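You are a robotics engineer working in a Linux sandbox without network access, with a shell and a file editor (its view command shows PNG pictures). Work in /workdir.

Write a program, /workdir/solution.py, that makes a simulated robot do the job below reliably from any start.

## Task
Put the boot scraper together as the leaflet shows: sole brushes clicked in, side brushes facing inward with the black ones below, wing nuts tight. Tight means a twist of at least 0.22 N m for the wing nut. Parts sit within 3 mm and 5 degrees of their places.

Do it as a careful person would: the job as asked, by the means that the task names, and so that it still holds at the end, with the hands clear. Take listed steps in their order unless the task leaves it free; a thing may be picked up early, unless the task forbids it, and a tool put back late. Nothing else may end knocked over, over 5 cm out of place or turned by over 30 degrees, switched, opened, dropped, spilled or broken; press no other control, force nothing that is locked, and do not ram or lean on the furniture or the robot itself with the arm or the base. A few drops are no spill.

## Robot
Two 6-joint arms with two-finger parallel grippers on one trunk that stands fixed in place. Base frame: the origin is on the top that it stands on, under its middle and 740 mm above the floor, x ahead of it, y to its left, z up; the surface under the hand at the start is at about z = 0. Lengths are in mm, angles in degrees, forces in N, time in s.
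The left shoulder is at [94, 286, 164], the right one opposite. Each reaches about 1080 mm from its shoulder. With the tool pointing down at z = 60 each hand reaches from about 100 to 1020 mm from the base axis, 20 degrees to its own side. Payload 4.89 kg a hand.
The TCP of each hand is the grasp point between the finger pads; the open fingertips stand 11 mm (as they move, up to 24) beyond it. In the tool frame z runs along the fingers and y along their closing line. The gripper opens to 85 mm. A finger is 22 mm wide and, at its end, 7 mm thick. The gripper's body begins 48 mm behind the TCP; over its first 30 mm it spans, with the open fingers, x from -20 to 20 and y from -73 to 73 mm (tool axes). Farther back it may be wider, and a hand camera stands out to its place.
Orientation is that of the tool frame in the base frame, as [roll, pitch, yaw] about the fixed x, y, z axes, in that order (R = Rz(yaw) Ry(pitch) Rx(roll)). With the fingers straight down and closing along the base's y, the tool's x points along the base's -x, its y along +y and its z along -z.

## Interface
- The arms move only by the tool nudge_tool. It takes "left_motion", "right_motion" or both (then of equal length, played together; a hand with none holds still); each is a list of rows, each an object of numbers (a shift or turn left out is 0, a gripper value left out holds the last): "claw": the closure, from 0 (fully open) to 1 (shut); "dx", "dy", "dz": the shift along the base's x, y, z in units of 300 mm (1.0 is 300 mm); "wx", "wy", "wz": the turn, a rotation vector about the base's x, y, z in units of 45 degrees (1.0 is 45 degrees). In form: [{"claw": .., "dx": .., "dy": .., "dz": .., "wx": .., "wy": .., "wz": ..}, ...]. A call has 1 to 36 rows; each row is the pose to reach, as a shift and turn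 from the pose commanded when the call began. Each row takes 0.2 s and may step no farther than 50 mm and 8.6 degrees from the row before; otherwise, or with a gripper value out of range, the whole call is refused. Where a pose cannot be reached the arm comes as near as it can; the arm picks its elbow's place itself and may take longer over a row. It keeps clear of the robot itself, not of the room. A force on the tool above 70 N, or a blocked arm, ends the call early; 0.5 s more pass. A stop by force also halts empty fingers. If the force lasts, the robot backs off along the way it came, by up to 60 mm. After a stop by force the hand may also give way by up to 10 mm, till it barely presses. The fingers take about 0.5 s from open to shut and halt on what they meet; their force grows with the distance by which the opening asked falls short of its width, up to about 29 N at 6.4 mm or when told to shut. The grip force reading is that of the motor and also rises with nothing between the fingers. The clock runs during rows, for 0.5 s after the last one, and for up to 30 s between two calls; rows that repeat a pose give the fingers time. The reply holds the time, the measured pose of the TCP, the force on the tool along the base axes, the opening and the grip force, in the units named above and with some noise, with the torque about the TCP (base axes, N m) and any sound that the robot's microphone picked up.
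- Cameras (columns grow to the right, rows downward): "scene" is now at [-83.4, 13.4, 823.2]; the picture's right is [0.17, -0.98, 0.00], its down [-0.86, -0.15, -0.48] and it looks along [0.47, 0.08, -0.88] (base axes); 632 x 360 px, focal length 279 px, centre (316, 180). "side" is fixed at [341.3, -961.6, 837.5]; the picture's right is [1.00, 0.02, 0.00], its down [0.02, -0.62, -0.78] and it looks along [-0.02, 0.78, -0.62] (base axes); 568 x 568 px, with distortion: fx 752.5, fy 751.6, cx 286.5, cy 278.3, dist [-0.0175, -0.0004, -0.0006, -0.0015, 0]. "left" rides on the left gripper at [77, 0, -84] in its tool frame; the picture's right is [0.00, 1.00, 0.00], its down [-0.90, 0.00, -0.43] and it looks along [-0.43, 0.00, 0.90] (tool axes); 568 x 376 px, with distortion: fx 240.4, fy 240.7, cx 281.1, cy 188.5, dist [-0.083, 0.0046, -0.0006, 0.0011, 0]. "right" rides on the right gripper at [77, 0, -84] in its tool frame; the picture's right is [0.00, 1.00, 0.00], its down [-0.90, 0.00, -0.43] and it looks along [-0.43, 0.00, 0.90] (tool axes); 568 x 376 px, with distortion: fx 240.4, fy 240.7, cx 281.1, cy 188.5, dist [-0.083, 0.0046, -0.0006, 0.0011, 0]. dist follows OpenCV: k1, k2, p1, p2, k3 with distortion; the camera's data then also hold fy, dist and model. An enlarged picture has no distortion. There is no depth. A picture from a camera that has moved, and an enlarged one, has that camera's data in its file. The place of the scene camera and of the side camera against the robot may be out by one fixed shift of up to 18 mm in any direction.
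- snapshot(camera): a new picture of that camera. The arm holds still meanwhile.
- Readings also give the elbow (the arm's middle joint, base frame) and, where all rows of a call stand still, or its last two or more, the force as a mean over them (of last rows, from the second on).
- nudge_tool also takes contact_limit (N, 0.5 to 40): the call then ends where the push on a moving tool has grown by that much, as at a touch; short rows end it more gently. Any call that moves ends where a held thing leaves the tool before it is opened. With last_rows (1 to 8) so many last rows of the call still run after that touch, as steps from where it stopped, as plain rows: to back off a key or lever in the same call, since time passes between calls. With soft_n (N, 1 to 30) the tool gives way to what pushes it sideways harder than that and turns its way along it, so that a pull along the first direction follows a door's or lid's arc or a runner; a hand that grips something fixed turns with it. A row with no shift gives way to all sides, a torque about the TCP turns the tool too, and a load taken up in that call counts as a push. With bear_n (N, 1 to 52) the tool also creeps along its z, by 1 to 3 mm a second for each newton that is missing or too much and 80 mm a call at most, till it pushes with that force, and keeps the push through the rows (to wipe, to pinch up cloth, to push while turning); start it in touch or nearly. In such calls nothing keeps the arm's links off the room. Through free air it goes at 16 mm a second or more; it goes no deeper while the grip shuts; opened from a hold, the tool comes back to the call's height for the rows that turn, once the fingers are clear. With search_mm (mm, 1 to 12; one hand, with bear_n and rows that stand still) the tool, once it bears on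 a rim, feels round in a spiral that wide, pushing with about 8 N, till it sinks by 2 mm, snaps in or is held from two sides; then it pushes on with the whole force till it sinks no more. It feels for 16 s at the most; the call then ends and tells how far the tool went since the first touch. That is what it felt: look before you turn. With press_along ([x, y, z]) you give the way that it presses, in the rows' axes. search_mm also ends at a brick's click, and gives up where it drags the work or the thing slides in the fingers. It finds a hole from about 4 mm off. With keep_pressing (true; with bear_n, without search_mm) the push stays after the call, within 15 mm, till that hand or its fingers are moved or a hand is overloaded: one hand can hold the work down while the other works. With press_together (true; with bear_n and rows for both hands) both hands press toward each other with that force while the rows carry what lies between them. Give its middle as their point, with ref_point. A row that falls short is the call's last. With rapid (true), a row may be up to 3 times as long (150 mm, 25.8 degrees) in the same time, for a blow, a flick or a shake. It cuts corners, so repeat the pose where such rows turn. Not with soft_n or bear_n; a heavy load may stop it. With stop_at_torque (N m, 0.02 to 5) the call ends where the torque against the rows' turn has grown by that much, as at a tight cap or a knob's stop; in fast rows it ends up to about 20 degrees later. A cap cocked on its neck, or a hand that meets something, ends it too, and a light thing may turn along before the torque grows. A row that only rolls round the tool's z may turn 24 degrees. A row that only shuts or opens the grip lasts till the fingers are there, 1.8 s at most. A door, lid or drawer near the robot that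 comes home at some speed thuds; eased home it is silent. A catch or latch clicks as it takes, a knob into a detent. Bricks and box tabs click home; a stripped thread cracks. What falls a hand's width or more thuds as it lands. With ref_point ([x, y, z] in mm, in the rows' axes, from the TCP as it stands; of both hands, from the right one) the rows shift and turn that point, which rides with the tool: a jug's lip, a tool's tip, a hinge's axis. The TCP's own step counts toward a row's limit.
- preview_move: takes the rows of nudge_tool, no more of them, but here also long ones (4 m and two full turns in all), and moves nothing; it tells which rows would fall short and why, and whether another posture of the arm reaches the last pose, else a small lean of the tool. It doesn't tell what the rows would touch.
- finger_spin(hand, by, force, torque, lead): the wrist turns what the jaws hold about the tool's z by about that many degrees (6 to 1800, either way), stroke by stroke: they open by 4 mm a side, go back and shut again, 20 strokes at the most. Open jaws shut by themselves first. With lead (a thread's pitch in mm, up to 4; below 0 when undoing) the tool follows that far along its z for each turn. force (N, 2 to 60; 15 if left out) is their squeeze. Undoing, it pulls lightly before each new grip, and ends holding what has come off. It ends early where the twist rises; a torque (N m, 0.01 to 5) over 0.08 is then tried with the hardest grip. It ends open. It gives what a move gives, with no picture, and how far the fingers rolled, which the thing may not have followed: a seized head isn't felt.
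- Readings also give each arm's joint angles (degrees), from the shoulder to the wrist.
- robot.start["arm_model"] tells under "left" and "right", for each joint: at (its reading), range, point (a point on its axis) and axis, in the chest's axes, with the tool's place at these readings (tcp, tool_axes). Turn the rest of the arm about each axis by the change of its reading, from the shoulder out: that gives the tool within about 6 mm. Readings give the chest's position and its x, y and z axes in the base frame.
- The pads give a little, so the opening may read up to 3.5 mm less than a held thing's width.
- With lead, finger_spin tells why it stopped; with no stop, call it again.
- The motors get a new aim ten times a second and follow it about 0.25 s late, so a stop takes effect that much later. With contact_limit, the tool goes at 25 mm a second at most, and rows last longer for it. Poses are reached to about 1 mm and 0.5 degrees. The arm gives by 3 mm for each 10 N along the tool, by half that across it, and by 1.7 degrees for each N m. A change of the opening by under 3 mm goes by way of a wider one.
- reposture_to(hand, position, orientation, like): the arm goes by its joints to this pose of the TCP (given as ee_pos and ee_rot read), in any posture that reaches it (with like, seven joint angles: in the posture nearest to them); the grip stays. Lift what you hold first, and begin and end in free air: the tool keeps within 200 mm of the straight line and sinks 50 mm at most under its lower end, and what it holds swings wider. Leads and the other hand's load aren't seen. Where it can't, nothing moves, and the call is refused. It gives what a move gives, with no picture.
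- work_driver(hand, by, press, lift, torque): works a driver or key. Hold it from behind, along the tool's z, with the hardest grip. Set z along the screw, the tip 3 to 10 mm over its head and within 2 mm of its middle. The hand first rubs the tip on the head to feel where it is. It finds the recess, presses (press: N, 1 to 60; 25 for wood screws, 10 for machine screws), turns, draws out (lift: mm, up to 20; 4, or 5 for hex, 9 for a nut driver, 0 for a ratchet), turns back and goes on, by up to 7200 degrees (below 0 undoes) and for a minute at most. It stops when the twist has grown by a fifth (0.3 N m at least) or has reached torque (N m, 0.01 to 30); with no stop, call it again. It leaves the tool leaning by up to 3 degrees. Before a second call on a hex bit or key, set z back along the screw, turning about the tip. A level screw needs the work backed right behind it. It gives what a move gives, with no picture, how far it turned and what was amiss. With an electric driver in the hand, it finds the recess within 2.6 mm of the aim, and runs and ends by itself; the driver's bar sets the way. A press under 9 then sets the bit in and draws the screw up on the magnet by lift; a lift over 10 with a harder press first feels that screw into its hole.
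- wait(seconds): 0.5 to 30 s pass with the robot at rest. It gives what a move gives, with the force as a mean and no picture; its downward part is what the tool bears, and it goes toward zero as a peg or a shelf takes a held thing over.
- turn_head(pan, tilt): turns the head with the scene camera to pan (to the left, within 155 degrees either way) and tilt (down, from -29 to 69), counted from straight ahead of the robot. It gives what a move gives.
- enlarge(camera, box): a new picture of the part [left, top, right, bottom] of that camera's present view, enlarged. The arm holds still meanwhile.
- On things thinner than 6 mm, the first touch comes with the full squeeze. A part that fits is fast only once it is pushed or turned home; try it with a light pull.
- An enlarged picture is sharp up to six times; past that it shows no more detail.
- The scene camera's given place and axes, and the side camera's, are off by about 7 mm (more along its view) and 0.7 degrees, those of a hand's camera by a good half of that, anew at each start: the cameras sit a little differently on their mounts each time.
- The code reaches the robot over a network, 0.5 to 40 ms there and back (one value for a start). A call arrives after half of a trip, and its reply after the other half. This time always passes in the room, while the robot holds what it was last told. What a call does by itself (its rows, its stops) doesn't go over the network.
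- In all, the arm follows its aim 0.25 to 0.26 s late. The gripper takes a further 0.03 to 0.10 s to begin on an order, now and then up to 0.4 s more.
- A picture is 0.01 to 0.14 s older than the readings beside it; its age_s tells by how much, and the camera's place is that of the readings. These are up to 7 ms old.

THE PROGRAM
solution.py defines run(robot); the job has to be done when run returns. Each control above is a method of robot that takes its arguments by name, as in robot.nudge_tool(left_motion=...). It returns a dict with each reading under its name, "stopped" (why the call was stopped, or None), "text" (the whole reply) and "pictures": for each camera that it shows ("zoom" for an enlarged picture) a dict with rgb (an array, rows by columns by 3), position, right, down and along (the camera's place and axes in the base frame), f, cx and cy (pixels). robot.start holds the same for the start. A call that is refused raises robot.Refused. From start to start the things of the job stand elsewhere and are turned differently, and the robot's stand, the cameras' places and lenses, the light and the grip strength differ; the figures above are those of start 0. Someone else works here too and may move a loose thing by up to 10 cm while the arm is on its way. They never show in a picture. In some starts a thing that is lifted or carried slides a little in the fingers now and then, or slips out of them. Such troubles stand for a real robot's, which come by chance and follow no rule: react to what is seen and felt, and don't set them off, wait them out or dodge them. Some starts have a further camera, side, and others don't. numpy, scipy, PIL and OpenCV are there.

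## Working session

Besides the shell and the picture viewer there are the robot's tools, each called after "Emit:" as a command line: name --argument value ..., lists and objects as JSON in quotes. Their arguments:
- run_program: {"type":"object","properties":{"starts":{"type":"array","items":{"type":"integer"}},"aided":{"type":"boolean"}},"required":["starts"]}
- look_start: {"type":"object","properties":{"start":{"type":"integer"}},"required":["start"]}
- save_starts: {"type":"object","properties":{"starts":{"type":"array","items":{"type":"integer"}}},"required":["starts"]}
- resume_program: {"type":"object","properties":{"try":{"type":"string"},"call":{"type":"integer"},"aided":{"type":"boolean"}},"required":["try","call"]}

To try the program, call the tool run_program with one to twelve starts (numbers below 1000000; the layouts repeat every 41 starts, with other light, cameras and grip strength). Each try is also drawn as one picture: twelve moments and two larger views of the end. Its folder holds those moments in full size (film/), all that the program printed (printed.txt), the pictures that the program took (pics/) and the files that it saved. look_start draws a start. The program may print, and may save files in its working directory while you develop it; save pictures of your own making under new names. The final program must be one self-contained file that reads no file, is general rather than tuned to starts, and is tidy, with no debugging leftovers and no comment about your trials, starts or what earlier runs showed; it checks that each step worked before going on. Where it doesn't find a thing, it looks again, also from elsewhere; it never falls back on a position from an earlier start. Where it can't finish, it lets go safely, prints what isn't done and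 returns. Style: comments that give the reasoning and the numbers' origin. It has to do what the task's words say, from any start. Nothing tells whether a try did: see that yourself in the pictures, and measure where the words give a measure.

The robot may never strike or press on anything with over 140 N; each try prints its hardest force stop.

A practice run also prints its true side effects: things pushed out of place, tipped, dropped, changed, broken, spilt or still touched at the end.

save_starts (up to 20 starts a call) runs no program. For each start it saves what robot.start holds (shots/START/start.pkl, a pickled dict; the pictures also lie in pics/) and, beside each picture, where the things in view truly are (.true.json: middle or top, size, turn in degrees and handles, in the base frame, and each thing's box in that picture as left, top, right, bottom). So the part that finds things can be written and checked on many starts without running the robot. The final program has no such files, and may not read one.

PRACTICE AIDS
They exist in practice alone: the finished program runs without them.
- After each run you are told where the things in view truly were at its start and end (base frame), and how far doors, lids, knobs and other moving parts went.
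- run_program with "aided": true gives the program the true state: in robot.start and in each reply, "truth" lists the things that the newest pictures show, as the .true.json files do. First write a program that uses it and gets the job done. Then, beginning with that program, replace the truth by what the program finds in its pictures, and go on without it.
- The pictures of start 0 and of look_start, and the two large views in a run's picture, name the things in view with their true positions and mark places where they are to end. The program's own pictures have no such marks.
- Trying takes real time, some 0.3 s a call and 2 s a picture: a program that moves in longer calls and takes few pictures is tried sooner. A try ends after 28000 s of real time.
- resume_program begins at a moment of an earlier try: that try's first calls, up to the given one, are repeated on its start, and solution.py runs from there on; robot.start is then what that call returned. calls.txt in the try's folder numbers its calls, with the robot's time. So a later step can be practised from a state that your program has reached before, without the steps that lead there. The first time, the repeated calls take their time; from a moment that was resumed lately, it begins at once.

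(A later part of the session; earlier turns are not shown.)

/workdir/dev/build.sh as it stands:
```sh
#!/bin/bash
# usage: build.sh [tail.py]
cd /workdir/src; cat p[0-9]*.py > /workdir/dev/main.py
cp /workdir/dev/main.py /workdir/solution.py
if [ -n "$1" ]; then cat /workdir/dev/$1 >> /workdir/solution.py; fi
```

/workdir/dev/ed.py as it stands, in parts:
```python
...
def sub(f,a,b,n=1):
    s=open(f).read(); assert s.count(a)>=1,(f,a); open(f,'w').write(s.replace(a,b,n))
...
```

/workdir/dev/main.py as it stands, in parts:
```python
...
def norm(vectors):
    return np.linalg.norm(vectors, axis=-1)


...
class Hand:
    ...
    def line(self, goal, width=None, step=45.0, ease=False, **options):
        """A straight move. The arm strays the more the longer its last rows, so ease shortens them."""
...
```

```bash
cd /workdir; cat src/p91_handle.py
```

```text
# ---------------------------------------------------------------- handling parts

def pick_up(grip, part):
    hand, room = grip.hand, grip.hand.room
    hand.travel(at_height(grip.pose(part), TRAVEL_Z), grip.opening)
    if not part.astray:  # such a one has just been looked at
        if not hand.creep(grip.pose(part) + lift(LOOK_RISE)):
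            hand.shunned.append(hand.pose)
            raise PartLost(f"something is in the way over the {part.kind.name}", part)
        seen = inspect(hand, part)
        room.exchange(part, seen)
        part = seen
    pose = grip.pose(part)
    if way_down_gap(hand, pose, grip.opening, room.boxes(without=part))[0] <= 0:
        raise Trouble(f"the {part.kind.name} needs another grip")
    askew = grip.askew or part.astray
    try:
        hand.settle(at_height(pose, min(pose[2] + part.kind.height + 4, TRAVEL_Z)), 1.0)
        if not part.astray:
            hand.settle(pose)
        elif not hand.creep(pose, 4):  # what it lies on is in the way; the tips go deeper as they shut
            hand.follow(hand.pose + lift(1 + fingertip(grip.width) - fingertip(grip.opening)))
        hand.hold(1, 0)
        if hand.width < 3 or (abs(hand.width - grip.width) > 4 and not askew):
            raise Trouble(f"the fingers did not close on the {part.kind.name}")
    except Trouble as trouble:
        hand.shunned.append(pose)
        room.fumbles += 1
        raise PartLost(str(trouble), part) from trouble
    room.exchange(part)
    room.fumbles = 0
    # The pads centre the part and line it up; only its place along them is left to chance.
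    along = (hand.pose - pose)[:2] @ heading(part.yaw + grip.local[5]) * heading(grip.local[5])
    local = grip.level + np.r_[along, hand.pose[2] - pose[2], 0, 0, 0]
    hand.grip = replace(grip, local=local, width=hand.width, askew=askew)
    if not (grip.local[3:5].any() or askew or part.kind is SOLE):  # a sole's shadow blurs its ends
        along, across, score = seen_in_hand(hand)
        if score > LEAST_FIT[part.kind]:
            hand.grip.shift(along)
            # What shows beside the middle between the pads is an error of the camera's place.
            hand.camera.mount[0] -= 0.5 * np.clip(across, -1, 1)
    hand.lift_out()


def seen_in_hand(hand):
    """Where the carried part shows, against where it is taken to be: along, across, and the fit."""
    part = hand.grip.part(hand.pose)
    seen = measure(hand.zoom(part.corners(8)), part, OUTLINES[part.kind], (5, 3), TURN_REACH[part.kind])
    return np.r_[(seen.xy - part.xy) @ about_z(hand.pose[5])[:2, :2], seen.score]


def put_down(hand, places=None):
    """Puts the carried part on the table, if it can at a spot from which it gets to one of the places."""
    room, clutter_before = hand.room, list(hand.room.clutter)
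    places = places or [place for place in room.empty_places() if place.kind is hand.grip.kind.standing]
    # How early it may touch: one held askew may hang low, and surely does if it touches early at two spots.
    for hang in (45 if hand.grip.askew else 14, 14 + hand.grip.kind.length * 0.6, 14 + hand.grip.kind.length):
        way = best_spot(hand.grip, places)
        if way is None:  # then a spot at which it has touched early will have to do
            room.clutter = list(clutter_before)
            way = best_spot(hand.grip, places)
        if way is None:
            break
        hand.grip, spot = way
        pose = hand.grip.pose(spot)
        hand.travel(at_height(pose, TRAVEL_Z))
        if hand.creep(pose + lift(15), 4):
            hand.follow([pose + lift(height) for height in np.arange(14, -40, -1.5)], contact_limit=3)
        if hand.pose[2] < pose[2] + hang:
            if hand.pose[2] > pose[2] + 14:
                room.clutter = clutter_before
            hand.sink(pose[2] + 2, 5)
            room.loose.append(replace(spot, score=1.0, astray=hand.grip.askew))
            hand.let_go()
            hand.line(hand.aim - np.r_[20 * tool_axes(hand.aim)[:, 2], 0, 0, 0], step=3)  # a finger may be under it
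            hand.rise()
            return
        room.clutter.append(spot.box())
        hand.grip = replace(hand.grip, askew=True)
        hand.rise()
    raise Trouble(f"there is no room to put the {hand.grip.kind.name} down")


def set_aside(hands, parts, places=None):
    """Moves the part that is easiest to get at to a better spot. Tells if any could be got at."""
    picks = [(grip, part) for part in parts if (grip := easiest_grip(hands, part))]
    if picks:
        grip, part = min(picks, key=lambda pick: pick[0].cost)
        pick_up(grip, part)
        put_down(grip.hand, places)
    return bool(picks)


def shove(hands, part):
    """Pushes a part with shut fingers to where it is easier to grip. Tells if there was such a way."""
    room = hands[0].room
    room.exchange(part)  # once pushed, it is not in the way where it is now
    way = next((way for way in shoves(hands, part) if way[0].route(way[0].aim, at_height(way[1], TRAVEL_Z))), None)
    room.loose.append(part)
    if way is None:
        return False
    hand, start, end, goal = way
    hand.travel(at_height(start, TRAVEL_Z), 0)
    hand.shunned.append(start)
    if not hand.creep(start, 4):
        hand.follow(hand.pose + lift(2))
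    hand.creep(at_height(end, hand.aim[2]), 8)
    room.exchange(part, replace(goal, xy=goal.xy + (hand.pose - end)[:2], astray=True))
    room.fumbles = 0
    hand.line(hand.pose + 5 * (start - end) / stride(start - end))
    hand.rise()
    return True


def towed(base, stud, pull):
    """The base at moments of a pull on one stud. It turns as if all its weight rubbed 85 from its middle."""
    track = [base]
    for step in [pull / 6] * 6:
        across = norm(stud) * heading(base.yaw + direction(stud) + 90)
        turn = across @ step / (85 ** 2 + stud @ stud)
        base = replace(base, xy=base.xy + step - turn * across, yaw=base.yaw + np.degrees(turn))
        track.append(base)
    return track


def parts_on_track(room, track):
    return [part for part in room.loose if box_distance(on_table(part.spine()[:, :2]), [base.box() for base in track])
            .min() < part.kind.width / 2 + 5]


def best_pull(hands, z):
    """The stud, pull, hand and yaw that bring the base into reach with the least ado."""
    room, pulls = hands[0].room, []
    for distance, stud, aside in itertools.product((20, 32, 45, 60, 80, 100, 120), STUDS, (0, -30, 30, -55, 55)):
        pull = distance * heading(room.base.yaw + direction(stud) + aside)
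        track = towed(room.base, stud, pull)
        turn = abs(track[-1].yaw - room.base.yaw)
        if turn < 20 and box_distance(track[-1].corners(), room.furniture() + room.clutter).min() > 3:
            pulls.append((distance + abs(aside) / 4 + 50 * len(parts_on_track(room, track)), stud, pull, track[-1]))
    for _, stud, pull, goal in sorted(pulls, key=lambda pull: pull[0]):
        if not out_of_reach(hands, goal, 8):
            boxes = room.furniture() + room.scraper(STUDS[norm(STUDS - stud) > 0])
            ends = [base.points([*stud, 0]) for base in (room.base, goal)]
            ways = [(min(way_down_gap(hand, hand.arm.unwound([make_pose(xy, z, yaw) for xy in ends]), 30, boxes)),
                     hand, yaw) for hand in hands for yaw in ANY_YAW]
            if ways := [way for way in ways if way[0] >= GRIP_GAP]:
                # Best of all, a finger pushes the stud with its face.
                facing = max(ways, key=lambda way: min(way[0], 20) - 8 * abs(pull @ heading(way[2])) / norm(pull))
                return stud, pull, *facing[1:]
    raise Trouble("there is no place for the base at which the arms can work")


def pull_base(hands):
    """Pulls the base by a stud to where the arms can work at all its places, or clears the way for that."""
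    room = hands[0].room
    # Half way up the stud the fingertips are above the soles, and the palm is above the stud's top.
    stack = [place.z + place.kind.height for place in room.filled if place.kind in (SLEEVE, BLACK, YELLOW)]
    z = max([50] + stack) + 2 + fingertip(8)
    stud, pull, hand, yaw = best_pull(hands, z)
    track = towed(room.base, stud, pull)
    if in_the_way := parts_on_track(room, track):
        swept = [base.box() for base in track]
        room.clutter += swept
        try:
            if not (set_aside(hands, in_the_way) or shove(hands, in_the_way[0])):
                raise Trouble("a part that cannot be got at lies in the way of the base")
        finally:
            room.clutter = [shape for shape in room.clutter if shape not in swept]
        return

    locate_base(hand, hand.arm.unwound(make_pose(room.base.points([*stud, 0]), TRAVEL_Z, yaw)))
    if norm(room.base.xy - track[0].xy) < 5:
        pose = hand.arm.unwound(make_pose(room.base.points([*stud, 0]), z, yaw))
        hand.travel(at_height(pose, TRAVEL_Z), 30)
        hand.settle(at_height(pose, STUD_TOP + 30), 1.0)
        hand.settle(pose)
        hand.hold(1, 0)
        # The base takes 20 N to slide, under which the arm gives by 6 mm and sags. Left to that,
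        # it would press the base's feet down till they stick; 7 N upward is far from tipping it.
        hand.hold(4, bear_n=7, press_along=[0, 0, 1])
        start = hand.pose
        hand.line(start + np.r_[pull * (1 + 6 / norm(pull)), 0, 0, 0, 0], step=1.5, bear_n=7, press_along=[0, 0, 1])
        hand.aim = hand.pose
        hand.hold(1, 30)
        room.base = towed(room.base, stud, (hand.pose - start)[:2])[-1]
        hand.rise()
        locate_base(hand, hand.aim)


# ---------------------------------------------------------------- fitting parts

# Height of a part's underside just before it meets the base: fences 19, slots 33, studs 100.4.
ENTRY = {SOLE: 23.0, BAR: 36.0, **dict.fromkeys((SLEEVE, BLACK, YELLOW, NUT), STUD_TOP + 3)}
# A part that shows farther than this from its place in the fingers is gripped anew. Sleeves find their way anyhow.
MOST_SLIDE = {SOLE: 4.0, BAR: 1.2, SLEEVE: 4.0, BLACK: 1.2, YELLOW: 1.2, NUT: 1.8}
PITCH = 1.25  # of the M8 studs
TIGHT = 0.38  # N m; 0.22 is asked, a reading strays by 0.05, and the thread bears 0.9


def line_up(hand, place, yaw):
    """Takes the carried part to just above its place, and returns the pose at which it is home."""
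    room = hand.room
    locate_base(hand, at_height(hand.grip.pose(place.on(room.base, yaw)), TRAVEL_Z))
    home = hand.grip.pose(place.on(room.base, yaw))
    if way_down_gap(hand, home, place.kind.opening, room.furniture())[0] <= 0:
        raise Trouble("the base has moved out of this hand's reach")
    if stride(at_height(home, TRAVEL_Z) - hand.aim) > 10:
        hand.travel(at_height(home, TRAVEL_Z))
    entry = lift(ENTRY[place.kind] - place.z)
    hand.settle(home + entry + lift(6), 1.0)
    along = seen_in_hand(hand)[0]
    if abs(along) > MOST_SLIDE[place.kind]:
        raise Trouble(f"the {place.kind.name} has slid in the fingers")
    if place.kind is SOLE:  # against the dark plate its end shows well, though by half a mm too short
        hand.grip.shift(along + 0.5)
        home = hand.grip.pose(place.on(room.base, yaw))
    hand.settle(home + entry)
    return home


def click_in(hand):
    """A sole brush snaps in under 8 N, or under 16 N if its ramps have to guide it."""
    room, before = hand.room, hand.room.heard
    for force in (2, 5, 10, 16):
        hand.hold(6, bear_n=force)
        heard = room.heard[len(before):]
        if force >= 10 and heard.rfind("snap") > heard.rfind("pop"):
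            room.heard = before
            return True
    return False


def slide_in(hand, home):
    """Lowers a long part into its slots or over its studs. Where it catches, it is tried a little aside."""
    way = 1
    for attempt, shift in enumerate([(0, 0), (1, 0), (-1, 0), (0, 1), (0, -1), (2, 0), (-2, 0), (0, 2), (0, -2)]):
        if attempt:
            aside = about_z(home[5])[:2, :2] @ shift * 0.9 * way
            goal = np.r_[home[:2] + aside, hand.pose[2] + 2.5, home[3:]]
            hand.follow(goal)
            hand.correct(goal)
        # 3 N on one end would turn it in the fingers; the last edge to catch on lies 20 below the first.
        past = max(home[2], home[2] + ENTRY[hand.grip.kind] - hand.grip.part(home).z - 28)
        if hand.sink(past, 2.2) < 3.5 and hand.sink(home[2], 4) < 3.5:
            return True
        if not attempt:  # away from the end that the moment shows to bear
            way = np.sign(hand.moment[:2] @ heading(home[5] + 90)) or 1
    return False


def thread_on(hand):
    """Lowers a sleeve until the gripper's body, 48 behind the TCP, is just over the stud."""
    end = STUD_TOP - 48 + 3
    for width in (2, 3, 4):
        if hand.sink(end, 5) < 2:
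            return True
        hand.hold(2, bear_n=5, search_mm=width)
    return hand.sink(end, 5) < 2


def start_nut(hand):
    """Sets the nut on the stud's tip and gives it half a turn, which takes up the thread."""
    hand.hold(10, bear_n=2.5)
    nut = hand.grip.part(hand.pose)
    hand.follow([hand.grip.pose(replace(nut, yaw=nut.yaw - turn)) for turn in np.linspace(0, 178, 24)],
                bear_n=3, stop_at_torque=0.3)
    return hand.tug()


def tighten(hand, first):
    """Turns the started nut down in strokes of half a turn, each from the pose first, until it is tight."""
    nut = Thing(NUT, first[:2], 0)
    for stroke in range(1, 19):
        start = first - lift(stroke * PITCH / 2)
        hand.hold(1, 50)  # wider than the wings
        hand.roll(start[5] - hand.aim[5])
        hand.settle(start, 0.8)
        hand.hold(1, 0)
        if hand.width < NUT.width - 5:
            raise PartLost("the wing nut is not between the fingers", nut)
        if hand.roll(-180, PITCH / 2, stop_at_torque=0.2):
            continue
        twists = [0]
        while hand.aim[5] > start[5] - 180:  # at rest the reading is a mean, and a true one
            hand.follow([hand.aim - [0, 0, 0, 0, 0, 5]] * 4)
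            twists.append(hand.moment[2])
            if np.mean(twists[-2:]) > TIGHT:
                if stroke < 7:  # it has 6.5 mm to go, which is ten strokes
                    hand.room.faults.append("a wing nut binds before it is down")
                return
    raise PartLost("the wing nut has not taken up the thread", nut)


def fit(hand, place, yaw):
    room, kind = hand.room, place.kind
    home = line_up(hand, place, yaw)
    entry = hand.aim
    if kind is SOLE:
        done = click_in(hand)
    elif kind is NUT:
        done = start_nut(hand)
    else:
        done = thread_on(hand) if kind is SLEEVE else slide_in(hand, home)
    if not done:
        raise Trouble(f"the {kind.name} did not go home")
    if kind is NUT:
        nut = hand.grip.part(hand.pose)
        first = make_pose(nut.xy, STUD_TOP - 0.9 + hand.grip.local[2], entry[5])
        hand.grip = None
        tighten(hand, first)
        hand.hold(1, 50)
    else:
        hand.let_go()
    room.filled.append(place)
    hand.rise()


def press_on(hands, place):
    """Presses on the part at a place with the fingertips. Tells if it then has its height."""
    room, kind = hands[0].room, place.kind
    ways = [(gap, hand, yaw) for hand in hands for yaw, gap in fitting_gaps(hand, place, room.base).items()
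            if (yaw - place.yaws[0]) % 180 == 90 * (kind is SOLE) or kind is SLEEVE]
    _, hand, yaw = max(ways, key=lambda way: way[0])
    width = 11 if kind is SLEEVE else 0  # astride the stud
    middle = [0, -13.5 * (kind in (BLACK, YELLOW)), kind.height + fingertip(width)]  # between a side brush's holes

    def on_top():
        top = place.on(room.base).points(middle)
        return hand.arm.unwound(make_pose(top, top[2], room.base.yaw + yaw))

    locate_base(hand, at_height(on_top(), TRAVEL_Z))
    hand.travel(at_height(on_top(), TRAVEL_Z), width)
    if hand.creep(at_height(on_top(), STUD_TOP + 55), 3):
        hand.correct(at_height(on_top(), STUD_TOP + 55), 1.0)
        hand.creep(on_top() + lift(8), 3)
    if hand.sink(on_top()[2] - 6, 4) < 12 and kind is SOLE:
        hand.hold(6, bear_n=18)
        hand.hold(3, bear_n=4)
    above = hand.pose[2] - on_top()[2]
    hand.rise()
    return abs(above) < (1.5 if kind is SOLE else 3)


def press_home(hands, part):
    """If a part has fallen onto an empty place of its own, presses it home. Tells if that worked."""
    room = hands[0].room
    for place in room.empty_places():
        if part.kind is not NUT and place.holds(part, room.base) and press_on(hands, place):
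            room.exchange(part)
            room.filled.append(place)
            return True
    return False


def reseat_soles(hands):
    """Presses the sole brushes in again after one has been heard to pop out."""
    room = hands[0].room
    for place in [place for place in room.filled if place.kind is SOLE]:
        if not press_on(hands, place):
            room.filled.remove(place)
            room.loose.append(replace(place.on(room.base), score=1.0, astray=True))
    room.heard = ""
```

```bash
cd /workdir; cat src/p90_look.py src/p92_job.py
```

```text
# ---------------------------------------------------------------- looking round

# Points to look down at, as x and the distance from the table's left edge; together they cover
# all of the table that the arms sweep over. Each look takes in a circle of this radius.
STATIONS = [(520, 170), (520, 430), (225, 430), (225, 170), (225, 690), (520, 690), (520, 950), (225, 950)]
LOOK_RADIUS = 235.0


def go_to_view(hands, target, distance, slant=(0, 0), lowest=TRAVEL_Z, favourite=None):
    """Takes a hand to where its camera has that view of a point. Returns the hand, or None."""
    views = [(*view, hand) for hand in hands if (view := hand.viewpoint(target, distance, lowest, slant))]
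    for pose, _, hand in sorted(views, key=lambda view: view[1] + 8 * view[2].parked - 22 * (view[2] is favourite)):
        if hand.route(hand.aim, pose):
            hand.travel(pose, 85)  # shut fingers would stand in the middle of the view
            return hand
    return None


def look_down(hands, xy, slant=(0, 0)):
    """A wide and an enlarged picture of the table round a point, or none if no hand gets there."""
    target, nearer = np.r_[xy, 20.0], hands[0 if xy[1] > hands[0].room.corner[1] - 560 else -1]
    if hand := go_to_view(hands, target, 400, slant, 300, nearer):
        return [hand.snapshot(), hand.zoom(target + on_table(ring(190, 18)))]
    return []


def looks(hands, points):
    """Looks down at one point after the other, and yields each point with its pictures."""
    for xy in points:
        pictures = look_down(hands, xy)
        if pictures:
            yield xy, pictures


def stations(room, shift=(0, 0)):
    return [np.add((x, room.corner[1] - beside), shift) for x, beside in STATIONS]


def map_table(room, views):
    """Takes the table's corner and the easels from the views, and returns the table's plan."""
    pictures = [picture for _, pair in views for picture in pair]
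    room.corner = table_corner(pictures)
    plan = Plan(pictures, (90, room.corner[1] - 1400), room.corner - 8, 0, 3.0)
    room.fixtures = easels(plan)
    return plan


def find_base(room, views, reach=LOOK_RADIUS):
    """The base as the first view shows it that surely does, else as the best one does, or None."""
    found = []
    for xy, pictures in views:
        found += find(BASE, pictures, xy, reach, room.furniture())
        if any(base.score > SURE_MATCH[BASE] for base in found):
            break
    if not found:
        return None
    base = max(found, key=lambda base: base.score)
    before = room.base or base
    return replace(base, yaw=before.yaw + wrap(base.yaw - before.yaw, 180))


def glance_at_base(hand):
    base = hand.room.base
    return find_base(hand.room, [(base.xy, [hand.snapshot()])], 130) or base


def note_parts(room, xy, pictures, lost=None):
    """Brings the list of loose parts up to date with a view. One of the kind lost may lie anyhow."""
    seen = [trust(room, part) for kind in KIT
            for part in find(kind, pictures, xy, LOOK_RADIUS, room.furniture() + room.scraper())]
    if lost is not None:
        known = [part.xy for part in sure_parts(room)]
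        seen = [replace(part, astray=part.kind is lost and not near(part.xy, known, 14)) for part in seen]
        strays = find_astray(room, lost, pictures[:1], xy, LOOK_RADIUS)
        seen += [replace(part, score=0.9 * part.score) for part in strays]  # one view tells less than several
    for part in room.loose:  # one that ought to show and does not gives way to the next that is found
        if norm(part.xy - xy) < 150 and pictures[0].shows(part.corners()).all():
            part.score *= 1 if near(part.xy, [other.xy for other in seen], 12) else 0.6
    room.loose = sort_out(seen + room.loose, room.missing)
    for part in sure_parts(room):  # it may have been taken for clutter before
        room.clutter = [shape for shape in room.clutter if box_distance(on_table(part.xy), [shape]) > 0]


def stud_views(hand):
    """Takes the hand to four poses of unlike yaw, lean and height over the base, or else near it."""
    base = hand.room.base
    for yaw, lean, z in ((-100, 0, 200), (-30, 25, 200), (30, -10, 260), (100, 13, 190)):
        # So far from the base's middle the hand has the studs' tops in the middle of its view.
        aside = CAMERA_AT[0] - (z - CAMERA_AT[2] - STUD_TOP) * np.tan(np.radians(SIGHT - lean))
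        changes = np.array(list(itertools.product((0, -20, 20), (0, 50, 100), (0, 60), range(0, 360, 60))))
        poses = hand.arm.unwound([make_pose(base.xy + aside * heading(yaw + turn) + shift * heading(way),
                                            z + higher, yaw + turn, lean) for turn, shift, higher, way in changes])
        best = hand.first_clear(poses, np.abs(changes[:, :3]).sum(1))
        if best is not None:
            view = [poses[best]]
        else:
            slant = 25 * heading(direction(hand.arm.shoulder[:2] - base.xy) + 0.6 * yaw)
            view = hand.viewpoint(stud_tops(base).mean(0), z + 60, slant=slant)
        if view and hand.route(hand.aim, view[0]):
            hand.travel(view[0])
            yield


def studs_in_view(hand, pose, base):
    """The indices of the studs whose tops are bare and show from a pose."""
    view = hand.view(pose)
    if hand.grip is not None:
        view.hide(hand.grip.part(pose).corners(3))
    for part in hand.room.loose:
        if part.z + part.kind.height > STUD_TOP - 10:
            view.hide(part.corners(3))
    capped = [place.xy for place in hand.room.filled if place.kind is NUT]
    return [index for index, top in enumerate(stud_tops(base))
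            if tuple(STUDS[index]) not in capped and view.shows(top + on_table(ring(6))).all()]


def sight_studs(hand, base, reach):
    return [sighting for index in studs_in_view(hand, hand.pose, base)
            for sighting in sight_stud(hand.zoom([stud_tops(base)[index]]), base, index, reach)]


def calibrate(hands):
    """Finds from the studs how the cameras sit and which way round the base lies. Tells if all fits."""
    room, ways = hands[0].room, {0: [], 180: []}
    room.studs_known, yaw = False, room.base.yaw
    for hand in hands[::-1]:
        hand.camera.mount = np.zeros(6)
        for _ in stud_views(hand):
            # The base as this very view shows it tells best where the studs are in the pictures.
            seen = glance_at_base(hand)
            seen = replace(seen, yaw=yaw + wrap(seen.yaw - yaw, 180))
            room.base = room.base if room.studs_known else seen
            # The studs stand 15 mm off the plate's middle, so they show only for the right way round.
            for turn in ways:
                if len(ways[turn]) + 3 > len(ways[180 - turn]):
                    ways[turn] += sight_studs(hand, replace(seen, yaw=seen.yaw + turn), 12)
        turn, sightings = max(ways.items(), key=lambda way: len(way[1]))
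        if len(sightings) >= 7:
            room.base = fit_base(replace(seen, yaw=seen.yaw + turn), sightings, [either.camera for either in hands])
            room.studs_known = True
    fitting = [sighting.picture.camera for sighting in sightings if norm(sighting.miss(room.base)) < 0.6]
    known = [fitting.count(hand.camera) >= 7 or hand.hemmed_in() for hand in hands]  # that one gets its turn later
    return room.studs_known and len(fitting) > 0.8 * len(sightings) and all(known)


def look_past(hand, xy):
    """Pictures of a point under an arm, which stands still while the other one takes them."""
    hand.berth, hand.parked = hand.pose, True
    try:
        return look_down([hand.other], xy, (20, 15 * hand.arm.inward))
    except Trouble:
        return []
    finally:
        hand.parked = False


def first_look(hands):
    """Learns what has to be known before the arms swing."""
    room, left = hands[0].room, hands[0]
    first = [hand.picture_from(hand.robot.start["pictures"][hand.side]) for hand in hands]
    for picture in first:
        learn_table_tint(picture)
    room.corner = table_corner(first)
    for hand in hands:
        hand.take_posture()
    # The kit lies on the left, and its studs may stand beside that arm's heel.
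    ahead = left.arm.shoulder[:2] + [200, 0]
    room.base = find_base(room, [(ahead, first[:1] + look_past(left, ahead))])
    left.choose_berth()


def survey(hands):
    """Looks over the whole table for the base, the parts and all else that lies there."""
    room, hemmed_in = hands[0].room, any(hand.hemmed_in() for hand in hands)
    for shift in ((0, 0), (40, -50), (-40, 50)):
        try:
            views = list(looks(hands, stations(room, shift)))
            map_table(room, views)
            room.base = find_base(room, views) or room.base
            if room.base and (calibrate(hands) or calibrate(hands)):
                break
        except Trouble as trouble:
            print(f"{trouble}; trying again")
    else:
        raise Trouble("the base and its studs were not found")
    plan = map_table(room, views)  # once more, now that the cameras are known
    room.loose, room.clutter = [], []
    room.half_seen = hemmed_in or any(hand.hemmed_in() for hand in hands)
    for view in views:
        note_parts(room, *view)
    elsewhere = plan.seen & (box_distance(on_table(plan.xy), room.boxes()) > 25)
    room.foreign = {material: plan.xy[elsewhere & (share > 0.7)] for material, share in surfaces(plan).items()}
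    room.clutter = clutter(plan, room.boxes())


def look_round(hands, kind, xy, reach):
    """Parts of a kind near a point, however they lie, as they show from above and from three sides."""
    room, pictures = hands[0].room, []
    on_scraper = box_distance(on_table(xy), room.scraper()) < reach
    target = np.r_[xy, 40.0 if on_scraper else 15.0]
    for slant in [(0, 0), *ring(24, 3)]:
        if hand := go_to_view(hands, target, 210 + reach, slant):
            pictures.append(hand.zoom(target + on_table(ring(reach + kind.length / 2 + 25))))
    found = find_astray(room, kind, pictures, xy, reach, range(0, 103 if on_scraper else 43, 6)) if pictures else []
    return [part for part in found if part.score > 0.55 * SURE_MATCH[part.kind]]


def search(hands, kind, around=None):
    """Looks until all loose parts of a kind are known: round a point, on the scraper, and then everywhere."""
    room = hands[0].room

    def all_known():
        parts = [part for part in room.loose if part.kind.standing is kind]
        return sum(part.score > 0.7 * SURE_MATCH[part.kind] for part in parts) >= room.missing(kind)

    for xy, reach in ((around, 120), (room.base.xy, 170)):
        if xy is not None:
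            room.loose = sort_out(look_round(hands, kind, xy, reach) + room.loose, room.missing)
            if all_known():
                return
    room.searches += 1
    for view in looks(hands, stations(room, 50 * heading(110 * room.searches))):
        note_parts(room, *view, kind)
        if all_known():
            return


def look_closely(hands, part):
    """How a part that has gone astray lies. It is astray no more if it stands on the table."""
    room, seen = hands[0].room, part
    for _ in range(3):
        before, found = seen, look_round(hands, part.kind.standing, seen.xy, 45)
        if not found:
            break
        seen = found[0]
        if norm(seen.xy - before.xy) < 30:
            # A nut on its wing tips looks upright, except in the look from close by that it has failed.
            if seen.kind is NUT and not seen.z and near(seen.xy, [other.xy for other in room.let_downs], 6):
                seen = replace(seen, kind=UPSIDE_DOWN[NUT])
            stands = not seen.z and not seen.kind.tipped_from and seen.score >= 0.9 * SURE_MATCH[seen.kind]
            return replace(seen, astray=not stands)
    raise PartMissing(f"the {part.kind.name} is not where it seemed to be", part)


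def look_at_end(hands, bar):
    """The bar as it stands on end. Only from here does it show which of its edges is the top one."""
    top = bar.points(bar.kind.height * UP)
    if hand := go_to_view(hands, top, 170):
        picture = hand.zoom(top + on_table(ring(40)))
        fits = [measure(picture, replace(bar, yaw=bar.yaw + turn), END_OUTLINE, 8, 8) for turn in (0, 180)]
        seen = max(fits, key=lambda fit: fit.score)
        if seen.score > 0.4:
            return replace(seen, score=1.0)
    raise PartLost("the scraper bar has not stayed standing on end", bar)


def stud_lookout(hand, over, tried):
    """A pose near the one over the base from which the studs show, above all those under that one."""
    base = hand.room.base
    poses = over + np.pad(grid(spread(75, 7), spread(75, 7)), ((0, 0), (0, 4)))
    poses = [pose for pose in poses[hand.room_left(poses) >= min(MARGIN, hand.room_left(over)[0])]
             if all(stride(pose - other) > 30 for other in tried)]
    worth = np.where(norm(stud_tops(base)[:, :2] - over[:2]) < 60, 150, 30)
    return min(poses, key=lambda pose: stride(pose - over) - worth[studs_in_view(hand, pose, base)].sum(), default=over)


def base_by_studs(hand, guess, reach, point):
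    """The base as its studs show it, within reach of a guess, or None. Studs near a point count most."""
    sightings = [replace(sighting, weight=100 / (60 + norm(stud_tops(guess)[sighting.index, :2] - point)))
                 for sighting in sight_studs(hand, guess, reach)]
    least = np.clip(len(studs_in_view(hand, hand.pose, guess)), 1, 2)  # two check each other
    for count in range(len(sightings), least - 1, -1):
        for some in itertools.combinations(sightings, count):
            base = fit_base(guess, some)
            if max(norm(sighting.miss(base)) for sighting in some) < 0.8:
                return base
    return None


def locate_base(hand, over):
    """Measures the base anew from about a pose over it; it is loose, and pressing on it can shift it."""
    room, tried = hand.room, []
    for reach in (4, 8, 12):
        tried.append(stud_lookout(hand, over, tried))
        hand.travel(tried[-1])
        base = (base_by_studs(hand, room.base, reach, over[:2])
                or base_by_studs(hand, glance_at_base(hand), 12, over[:2]))
        if base:
            room.base = base
            return
    raise BaseLost("the studs are not where they were")


def inspect(hand, part):
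    """A part measured from close by. Its yaw stays near the old one if it looks the same both ways."""
    kind, room = part.kind, hand.room
    period, seen = PATTERNS[kind][1], part
    for _ in range(3):  # a part far off the picture's middle may reach beyond its border
        before, picture = seen, hand.zoom(seen.corners(24))
        found = find(kind, [picture], seen.xy, 14, room.furniture())
        if not found:
            break
        seen = replace(found[0], yaw=part.yaw + (wrap(found[0].yaw - part.yaw, period) if period else 0))
        if norm(seen.xy - before.xy) < 12:
            fitted = measure(picture, seen, OUTLINES[kind], (12, 4) if kind in (BLACK, YELLOW) else 4, TURN_REACH[kind])
            if fitted.score < LEAST_FIT[kind]:
                break
            aslant = abs(hand.pose[3:5] @ heading(part.yaw)) > 4  # then a sole's bristles hide one of its edges
            return replace(seen if kind is SOLE and aslant else fitted, score=1.0)
    raise PartMissing(f"the {kind.name} is not where it was", part)


# ---------------------------------------------------------------- the job

MOST_TRIES = 25  # steps in a row that fit no part


def make_way(hands, parts, places=None):
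    """Moves one of the parts to a better spot, or else something that lies in the way of that."""
    room, shapes = hands[0].room, [part.box() for part in parts]
    neighbours = [other for other in room.loose if all(other is not part for part in parts)
                  and box_distance(other.spine(), shapes).min() < 70]
    if room.fumbles >= 2 and any(shove(hands, part) for part in parts):
        return
    if set_aside(hands, parts, places) or any(shove(hands, part) for part in parts) or set_aside(hands, neighbours):
        return
    # What is only guessed to be in the way is left to the sense of touch next time.
    middles = [part.points(UP) for part in parts]
    room.clutter = [shape for shape in room.clutter if box_distance(middles, [shape]).min() > 30]
    for hand in hands:
        hand.shunned = []
    raise PartLost(f"no {parts[0].kind.name} can be got at", parts[0])


def rescue(hands, part):
    """Takes a part that has gone astray one step nearer to standing on the table, or to its place."""
    seen = look_at_end(hands, part) if part.kind is BAR_ON_END else look_closely(hands, part)
    hands[0].room.exchange(part, seen)
    if seen.astray and not press_home(hands, seen):
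        make_way(hands, [seen])


def advance(hands, places):
    """Fits a part at one of the places, or does what has to be done before that."""
    room, kind = hands[0].room, places[0].kind
    parts = [part for part in room.loose if part.kind is kind]
    strays = [part for part in room.loose if part.astray]
    if strays:
        rescue(hands, max(strays, key=lambda part: part.score))
    elif "pop" in room.heard:
        reseat_soles(hands)
    elif out_of_reach(hands, room.base, GRIP_GAP if room.filled else 5):
        pull_base(hands)
    elif room.half_seen:
        survey(hands)
    elif not parts:
        search(hands, kind)
    elif way := best_fitting(hands, parts, places):
        grip, part, place, yaw = way
        pick_up(grip, part)
        fit(grip.hand, place, yaw)
    else:
        make_way(hands, parts, places)


def free_hands(hands):
    """Gets both hands empty and into free air."""
    for hand in hands:
        if hand.grip is not None:
            hand.grip = replace(hand.grip, askew=True)
            if hand.aim[2] < TRAVEL_Z - 10:
                hand.lift_out()
            put_down(hand)
        elif hand.aim[2] < TRAVEL_Z - 5:
            hand.let_go()
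            hand.rise()


def recover(hands, trouble):
    """Frees the hands and looks for what has gone astray."""
    room = hands[0].room
    free_hands(hands)
    if isinstance(trouble, BaseLost):
        room.base = find_base(room, looks(hands, [room.base.xy] + stations(room))) or room.base
    if isinstance(trouble, PartLost):
        part = trouble.part
        room.exchange(part)
        if isinstance(trouble, PartMissing) or (room.fumbles >= 2 and part.score < SURE_MATCH[part.kind]):
            room.let_downs.append(part)
        search(hands, part.kind.standing, part.xy)


def assemble(hands):
    """Goes through the leaflet's steps. A sole brush that has been knocked out is put in again first."""
    room, trouble, tries = hands[0].room, None, 0
    while room.empty_places():
        empty = next(empty for step in STEPS if (empty := [place for place in step if place not in room.filled]))
        done, tries = len(room.filled), tries + 1
        if tries > MOST_TRIES:
            raise Trouble(f"too many tries for the {empty[0].kind.name}")
        try:
            if trouble is not None:
                recover(hands, trouble)
            trouble = None
            advance(hands, empty)
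        except Trouble as newest:
            print(f"{newest}; trying again")
            trouble = newest
        if len(room.filled) > done:
            tries = 0


def run(robot):
    room = Room()
    hands = left, right = Hand(robot, "left", room), Hand(robot, "right", room)
    left.other, right.other = right, left
    try:
        first_look(hands)
        survey(hands)
        assemble(hands)
    except Trouble as trouble:
        print(f"Stopped: {trouble}.")
    try:
        free_hands(hands)
        for hand in hands if room.base else ():
            hand.park()
    except Trouble as trouble:
        print(f"The arms stay where they are: {trouble}.")
    undone = [f"a {place.kind.name} is not fitted" for place in room.empty_places()] + room.faults
    print(f"Not done: {'; '.join(undone)}." if undone else "The boot scraper is put together.")
```

```bash
cd /workdir/dev; cat ed.py; cat tail_log.py; cat tr.sh; cat > e25.py <<'EOF'
from ed import *
sub('p91_handle.py', """        start = hand.pose
        hand.line(start + np.r_[pull * (1 + 6 / norm(pull)), 0, 0, 0, 0], step=1.5, bear_n=7, press_along=[0, 0, 1])
""", """        # The fingers creep up the stud meanwhile, so they take a new grip after 60 mm.
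        start, way = hand.pose, pull / norm(pull) * (min(norm(pull), 60) + 6)
        hand.line(start + np.r_[way, 0, 0, 0, 0], step=1.5, bear_n=7, press_along=[0, 0, 1])
""")
EOF
python3 e25.py; cd ..; dev/build.sh tail_log.py; python3 dev/lint.py | tail -2
```

```text
import re,os
os.chdir('/workdir/src')
def sub(f,a,b,n=1):
    s=open(f).read(); assert s.count(a)>=1,(f,a); open(f,'w').write(s.replace(a,b,n))
def func(f,name,new):
    s=open(f).read()
    m=re.search(r'^def %s\(.*?\n(?=\n\n\S|\n*\Z)'%name,s,re.S|re.M); assert m,name
    open(f,'w').write(s[:m.start()]+new.lstrip('\n')+s[m.end():])

import pickle, time, traceback
np.set_printoptions(precision=1,suppress=True,linewidth=200)
OUT=open('log.txt','w',buffering=1); CALLS=open('all.txt','w',buffering=1)
NAMES={'sole brush':SOLE,'scraper bar':BAR,'spacer sleeve':SLEEVE,'stiff side brush':BLACK,'soft side brush':YELLOW,'wing nut':NUT,'scraper base':BASE}
G=dict(n=0,t=0,truth=[],pics=[],tag='',real=time.time())
_print=print
def print(*a):
    if 'trying again' not in a[0]: _print(*a)
def say(*a):
    s='%4d %5.0f '%(G['n'],G['t'])+' '.join(('%.2f'%x if isinstance(x,(float,np.floating)) else str(x)) for x in a); _print(s,file=OUT); _print(s,file=CALLS)
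class Spy:
    def __init__(s,robot): s.r=robot; s.start=robot.start; s.Refused=robot.Refused
    def __getattr__(s,n):
        def f(**k):
            r=getattr(s.r,n)(**k); G['n']+=1; G['t']=r.get('time_s',G['t'])
            if n in('snapshot','enlarge'): G['truth']=r.get('truth',[])
            if n=='nudge_tool':
                side='left' if 'left_motion' in k else 'right'; rows=k[side+'_motion']
                heard=[l for l in r['text'].splitlines() if l.startswith('heard')]
                _print('   %d %.1f %s r%d'%(G['n'],G['t'],side[0],len(rows)),{a:b for a,b in k.items() if 'motion' not in a} or '',r[side+'_ee_pos'],r[side+'_ee_rot'],'F',r[side+'_wrist_force'],'M',r[side+'_moment'],'w',r[side+'_gripper_width'],(r['stopped'] or '')[:110],heard or '',file=CALLS)
                if 'leant' in r['text']: say('   ! LEANT',[l for l in r['text'].splitlines() if 'leant' in l])
                if heard or (r['stopped'] and not re.search('torque grew|as much as was asked',r['stopped'])): say('   !',heard,r['stopped'])
                if 'search_mm' in k: say('   search:',[l for l in r['text'].splitlines() if not re.match('(left|right|time|chest|head)',l)])
            return r
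        return f
import re
def true(kind,xy):
    c=[t for t in G['truth'] if NAMES.get(t['name']) is kind.standing]
    if not c: return None
    t=min(c,key=lambda t:norm(np.array(t['centre'])-xy))
    return np.array(t['centre'],float),t['yaw']-(90 if kind.standing in (SOLE,BLACK,YELLOW) else 0),t.get('tilt',0)
def off(thing,yaw):
    t=true(thing.kind,thing.points([0,0,thing.kind.height/2]))
    if t is None: return ''
    return 'true-est %s dz %.1f yaw %.1f tilt %s'%((t[0][:2]-thing.xy)@about_z(yaw)[:2,:2],t[0][2]-thing.z-(50 if thing.kind is BASE else thing.kind.height/2),0 if thing.kind is SLEEVE else wrap(t[1]-thing.yaw,180),t[2])
def pack(p,hand,tag,**k):
    return dict(tag=tag,n=G['n'],side=hand.side,pose=hand.pose,width=hand.width,img=cv2.imencode('.jpg',p.rgb,[cv2.IMWRITE_JPEG_QUALITY,97,cv2.IMWRITE_JPEG_SAMPLING_FACTOR,cv2.IMWRITE_JPEG_SAMPLING_FACTOR_444])[1],hidden=np.packbits(p.hidden),
      place=p.given_place,axes=p.given_axes,focal=p.focal,centre=p.centre,dist=p.distortion,mount=hand.camera.mount,tint=hand.camera.table_tint,truth=G['truth'],**k)
def nm(k): return ('E.' if k is BAR_ON_END else 'U.' if k in UPSIDE_DOWN.values() else 'L.' if k.tipped_from else '')+k.name
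def flat(t): return None if t is None else (nm(t.kind),t.xy,t.yaw,t.z)
def brief(p): return '%s%s (%.0f %.0f z%.0f y%.0f) %.2f'%('*'*p.astray,nm(p.kind)[:8],*p.xy,p.z,p.yaw,p.score)
def _pic(name):
    old=getattr(Hand,name)
    def new(self,*a):
        p=old(self,*a); G['pics'].append(pack(p,self,G['tag'],how=name,base=flat(self.room.base),held=flat(self.grip and self.grip.part(self.pose)),arg=G.get('arg'),filled=len(self.room.filled))); return p
    setattr(Hand,name,new)
_pic('zoom'); _pic('snapshot')
def hook(name,before=None,after=None):
    old=globals()[name]
    def new(*a,**k):
        tag=G['tag']; G['tag']=name
        if before: before(*a,**k)
        try: r=old(*a,**k)
        except Trouble as e:
            if not getattr(e,'said',0): say('TROUBLE in',name,':',e); e.said=1
            raise
        finally: G['tag']=tag
        if after: after(r,*a,**k)
        return r
    globals()[name]=new
hook('calibrate',after=lambda r,h:say('calibrate',r,h[0].room.base.xy,h[0].room.base.yaw,h[0].room.base.z,off(h[0].room.base,0)))
hook('survey',after=lambda r,h:say('survey',h[0].room.corner,len(h[0].room.clutter),[(p.kind.name[:4],*np.round(p.xy).astype(int).tolist(),round(float(p.score),2)) for p in h[0].room.loose if p.score<SURE_MATCH[p.kind]],len(h[0].room.loose)))
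hook('look_down',before=lambda h,xy,s=0:G.update(arg=xy))
hook('search',before=lambda h,k,n=None:say('search',k.name,n),after=lambda r,h,k,n=None:say('  known',[brief(p) for p in h[0].room.loose if p.kind.standing is k]))
hook('locate_base',before=lambda h,o:G.update(b=h.room.base),after=lambda r,h,o:say('  base',h.room.base.xy-G['b'].xy,h.room.base.yaw-G['b'].yaw,off(h.room.base,0)))
hook('inspect',before=lambda h,p,**k:G.update(arg=flat(p)),after=lambda r,h,p,**k:say('  inspect',r.xy-p.xy,r.yaw-p.yaw,off(r,h.pose[5])))
hook('seen_in_hand',after=lambda r,h:say('  in hand',np.array2string(r,precision=2),'w',h.width,off(h.grip.part(h.pose),h.pose[5])))
hook('pick_up',before=lambda g,p:say('PICK',g.hand.side,brief(p),'local',g.local,'open',g.opening,'cost',g.cost))
hook('put_down',after=lambda r,h,p=None:say('PUT',brief(h.room.loose[-1])))
hook('pull_base',before=lambda h:say('PULL',h[0].room.base.xy,h[0].room.base.yaw),after=lambda r,h:say('  pulled',h[0].room.base.xy,h[0].room.base.yaw))
hook('best_pull',after=lambda r,h,z:say('  plan',r[0],r[1],r[2].side,r[3],'->',towed(h[0].room.base,r[0],r[1])[-1].xy,towed(h[0].room.base,r[0],r[1])[-1].yaw))
hook('look_past')
hook('find_base',after=lambda r,room,*a:room.base is None and say('first base',r and brief(r),r and off(r,0)))
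_fb=fit_base
def fit_base(b,s,c=()):
    r=_fb(b,s,c)
    if c: say('  fit',[[round(float(norm(x.miss(r))),1) for x in s if x.picture.camera is k] for k in c],[k.mount for k in c],off(r,0))
    return r
G['states']=[]
def state(H):
    r=H[0].room
    return dict(n=G['n'],corner=r.corner,fixtures=r.fixtures,clutter=list(r.clutter),base=flat(r.base),loose=[flat(p)+(p.score,p.astray) for p in r.loose],foreign=r.foreign,filled=[[i for i,q in enumerate(itertools.chain(*STEPS)) if q==p][0] for p in r.filled],
        hands=[dict(pose=h.pose,aim=h.aim,shunned=list(h.shunned),grip=h.grip and (h.grip.kind.name,h.grip.local,h.grip.opening,h.grip.width)) for h in H])
class Enough(Exception): pass
def count(*a):
    G['troubles']=G.get('troubles',0)+1
    if a: G['states'].append(state(a[0]))
    if G['troubles']>LIMIT: raise Enough()
hook('line_up'); hook('recover',before=count); hook('advance',before=lambda *a: G['t']>MAXT and (G.update(troubles=99),count()))
hook('slide_in',after=lambda r,h,home:say('  slide',r,h.pose[2]-home[2],'calls',G['n']-G['n0'],'xy',(h.pose-home)[:2]@about_z(home[5])[:2,:2]),before=lambda *a:G.update(n0=G['n']))
hook('thread_on',after=lambda r,h:say('  thread',r,h.pose[2],'calls',G['n']-G['n0']),before=lambda *a:G.update(n0=G['n']))
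LIMIT=12; MAXT=1900
hook('click_in',after=lambda r,h:say('  click',r,h.grip.part(h.pose).z-13))
hook('start_nut',after=lambda r,h:say('  start nut',r,h.grip.part(h.pose).z))
hook('tighten',after=lambda r,h,f:say('  tight',(f[2]-h.pose[2])/.625,h.moment[2]))
hook('look_closely',before=lambda h,p:(G.update(arg=flat(p)),say('CLOSE',brief(p))),after=None)
hook('look_at_end',before=lambda h,p:(G.update(arg=flat(p)),say('END?',brief(p))),after=lambda r,h,p:say('  on end',brief(r),r.xy-p.xy,off(r,r.yaw),true(r.kind,np.r_[r.xy,65])))
hook('press_home',after=lambda r,h,p:r and say('PRESSED',brief(p)))
hook('look_round',before=lambda h,k,xy,reach:G.update(arg=np.r_[xy,reach,list(KIT).index(k)],rounds=G.get('rounds',[])+[state(h)]),after=lambda r,h,k,xy,reach:say('  round',xy,reach,[brief(p)+' '+off(p,p.yaw) for p in r[:2]]))
hook('shove',after=lambda r,h,p:say('SHOVE',r,brief(p)))
hook('press_on',after=lambda r,h,p:say('  press',r,p.kind.name,p.xy))
hook('fit',after=lambda r,h,p,y:say('FITTED',p.kind.name,p.xy))
_run=run
def run(robot):
    try: _run(Spy(robot))
    except Enough: say('ENOUGH'); _print('dev limit')
    except BaseException:
        say(traceback.format_exc()); raise
    finally:
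        say('END cpu',time.process_time(),'real',time.time()-G['real'],'pics',len(G['pics'])); pickle.dump(G['pics'],open('data.pkl','wb')); pickle.dump(G['states'],open('states.pkl','wb')); pickle.dump(G.get('rounds',[]),open('rounds.pkl','wb'))
#!/bin/bash
# tr.sh RUN [from] [to]: the log without routine lines
awk -v a=${2:-0} -v b=${3:-99999} '$1>=a && $1<=b' /workdir/runs/$1/log.txt | grep -v -E "  base \[|  in hand|  inspect|  click True|  slide True|  thread True|  start nut True|  tight|heard: snap|calibrate|local .* cost .*xx" | sed -E 's/ +/ /g; s/ local .*open/ o/; s/TROUBLE in/T/; s/true-est/t-e/; s/A force.*//' | awk '!/PICK/ || /\*/ || 1' | cut -c1-${W:-150}
undefined []
lines 2385 long []
```

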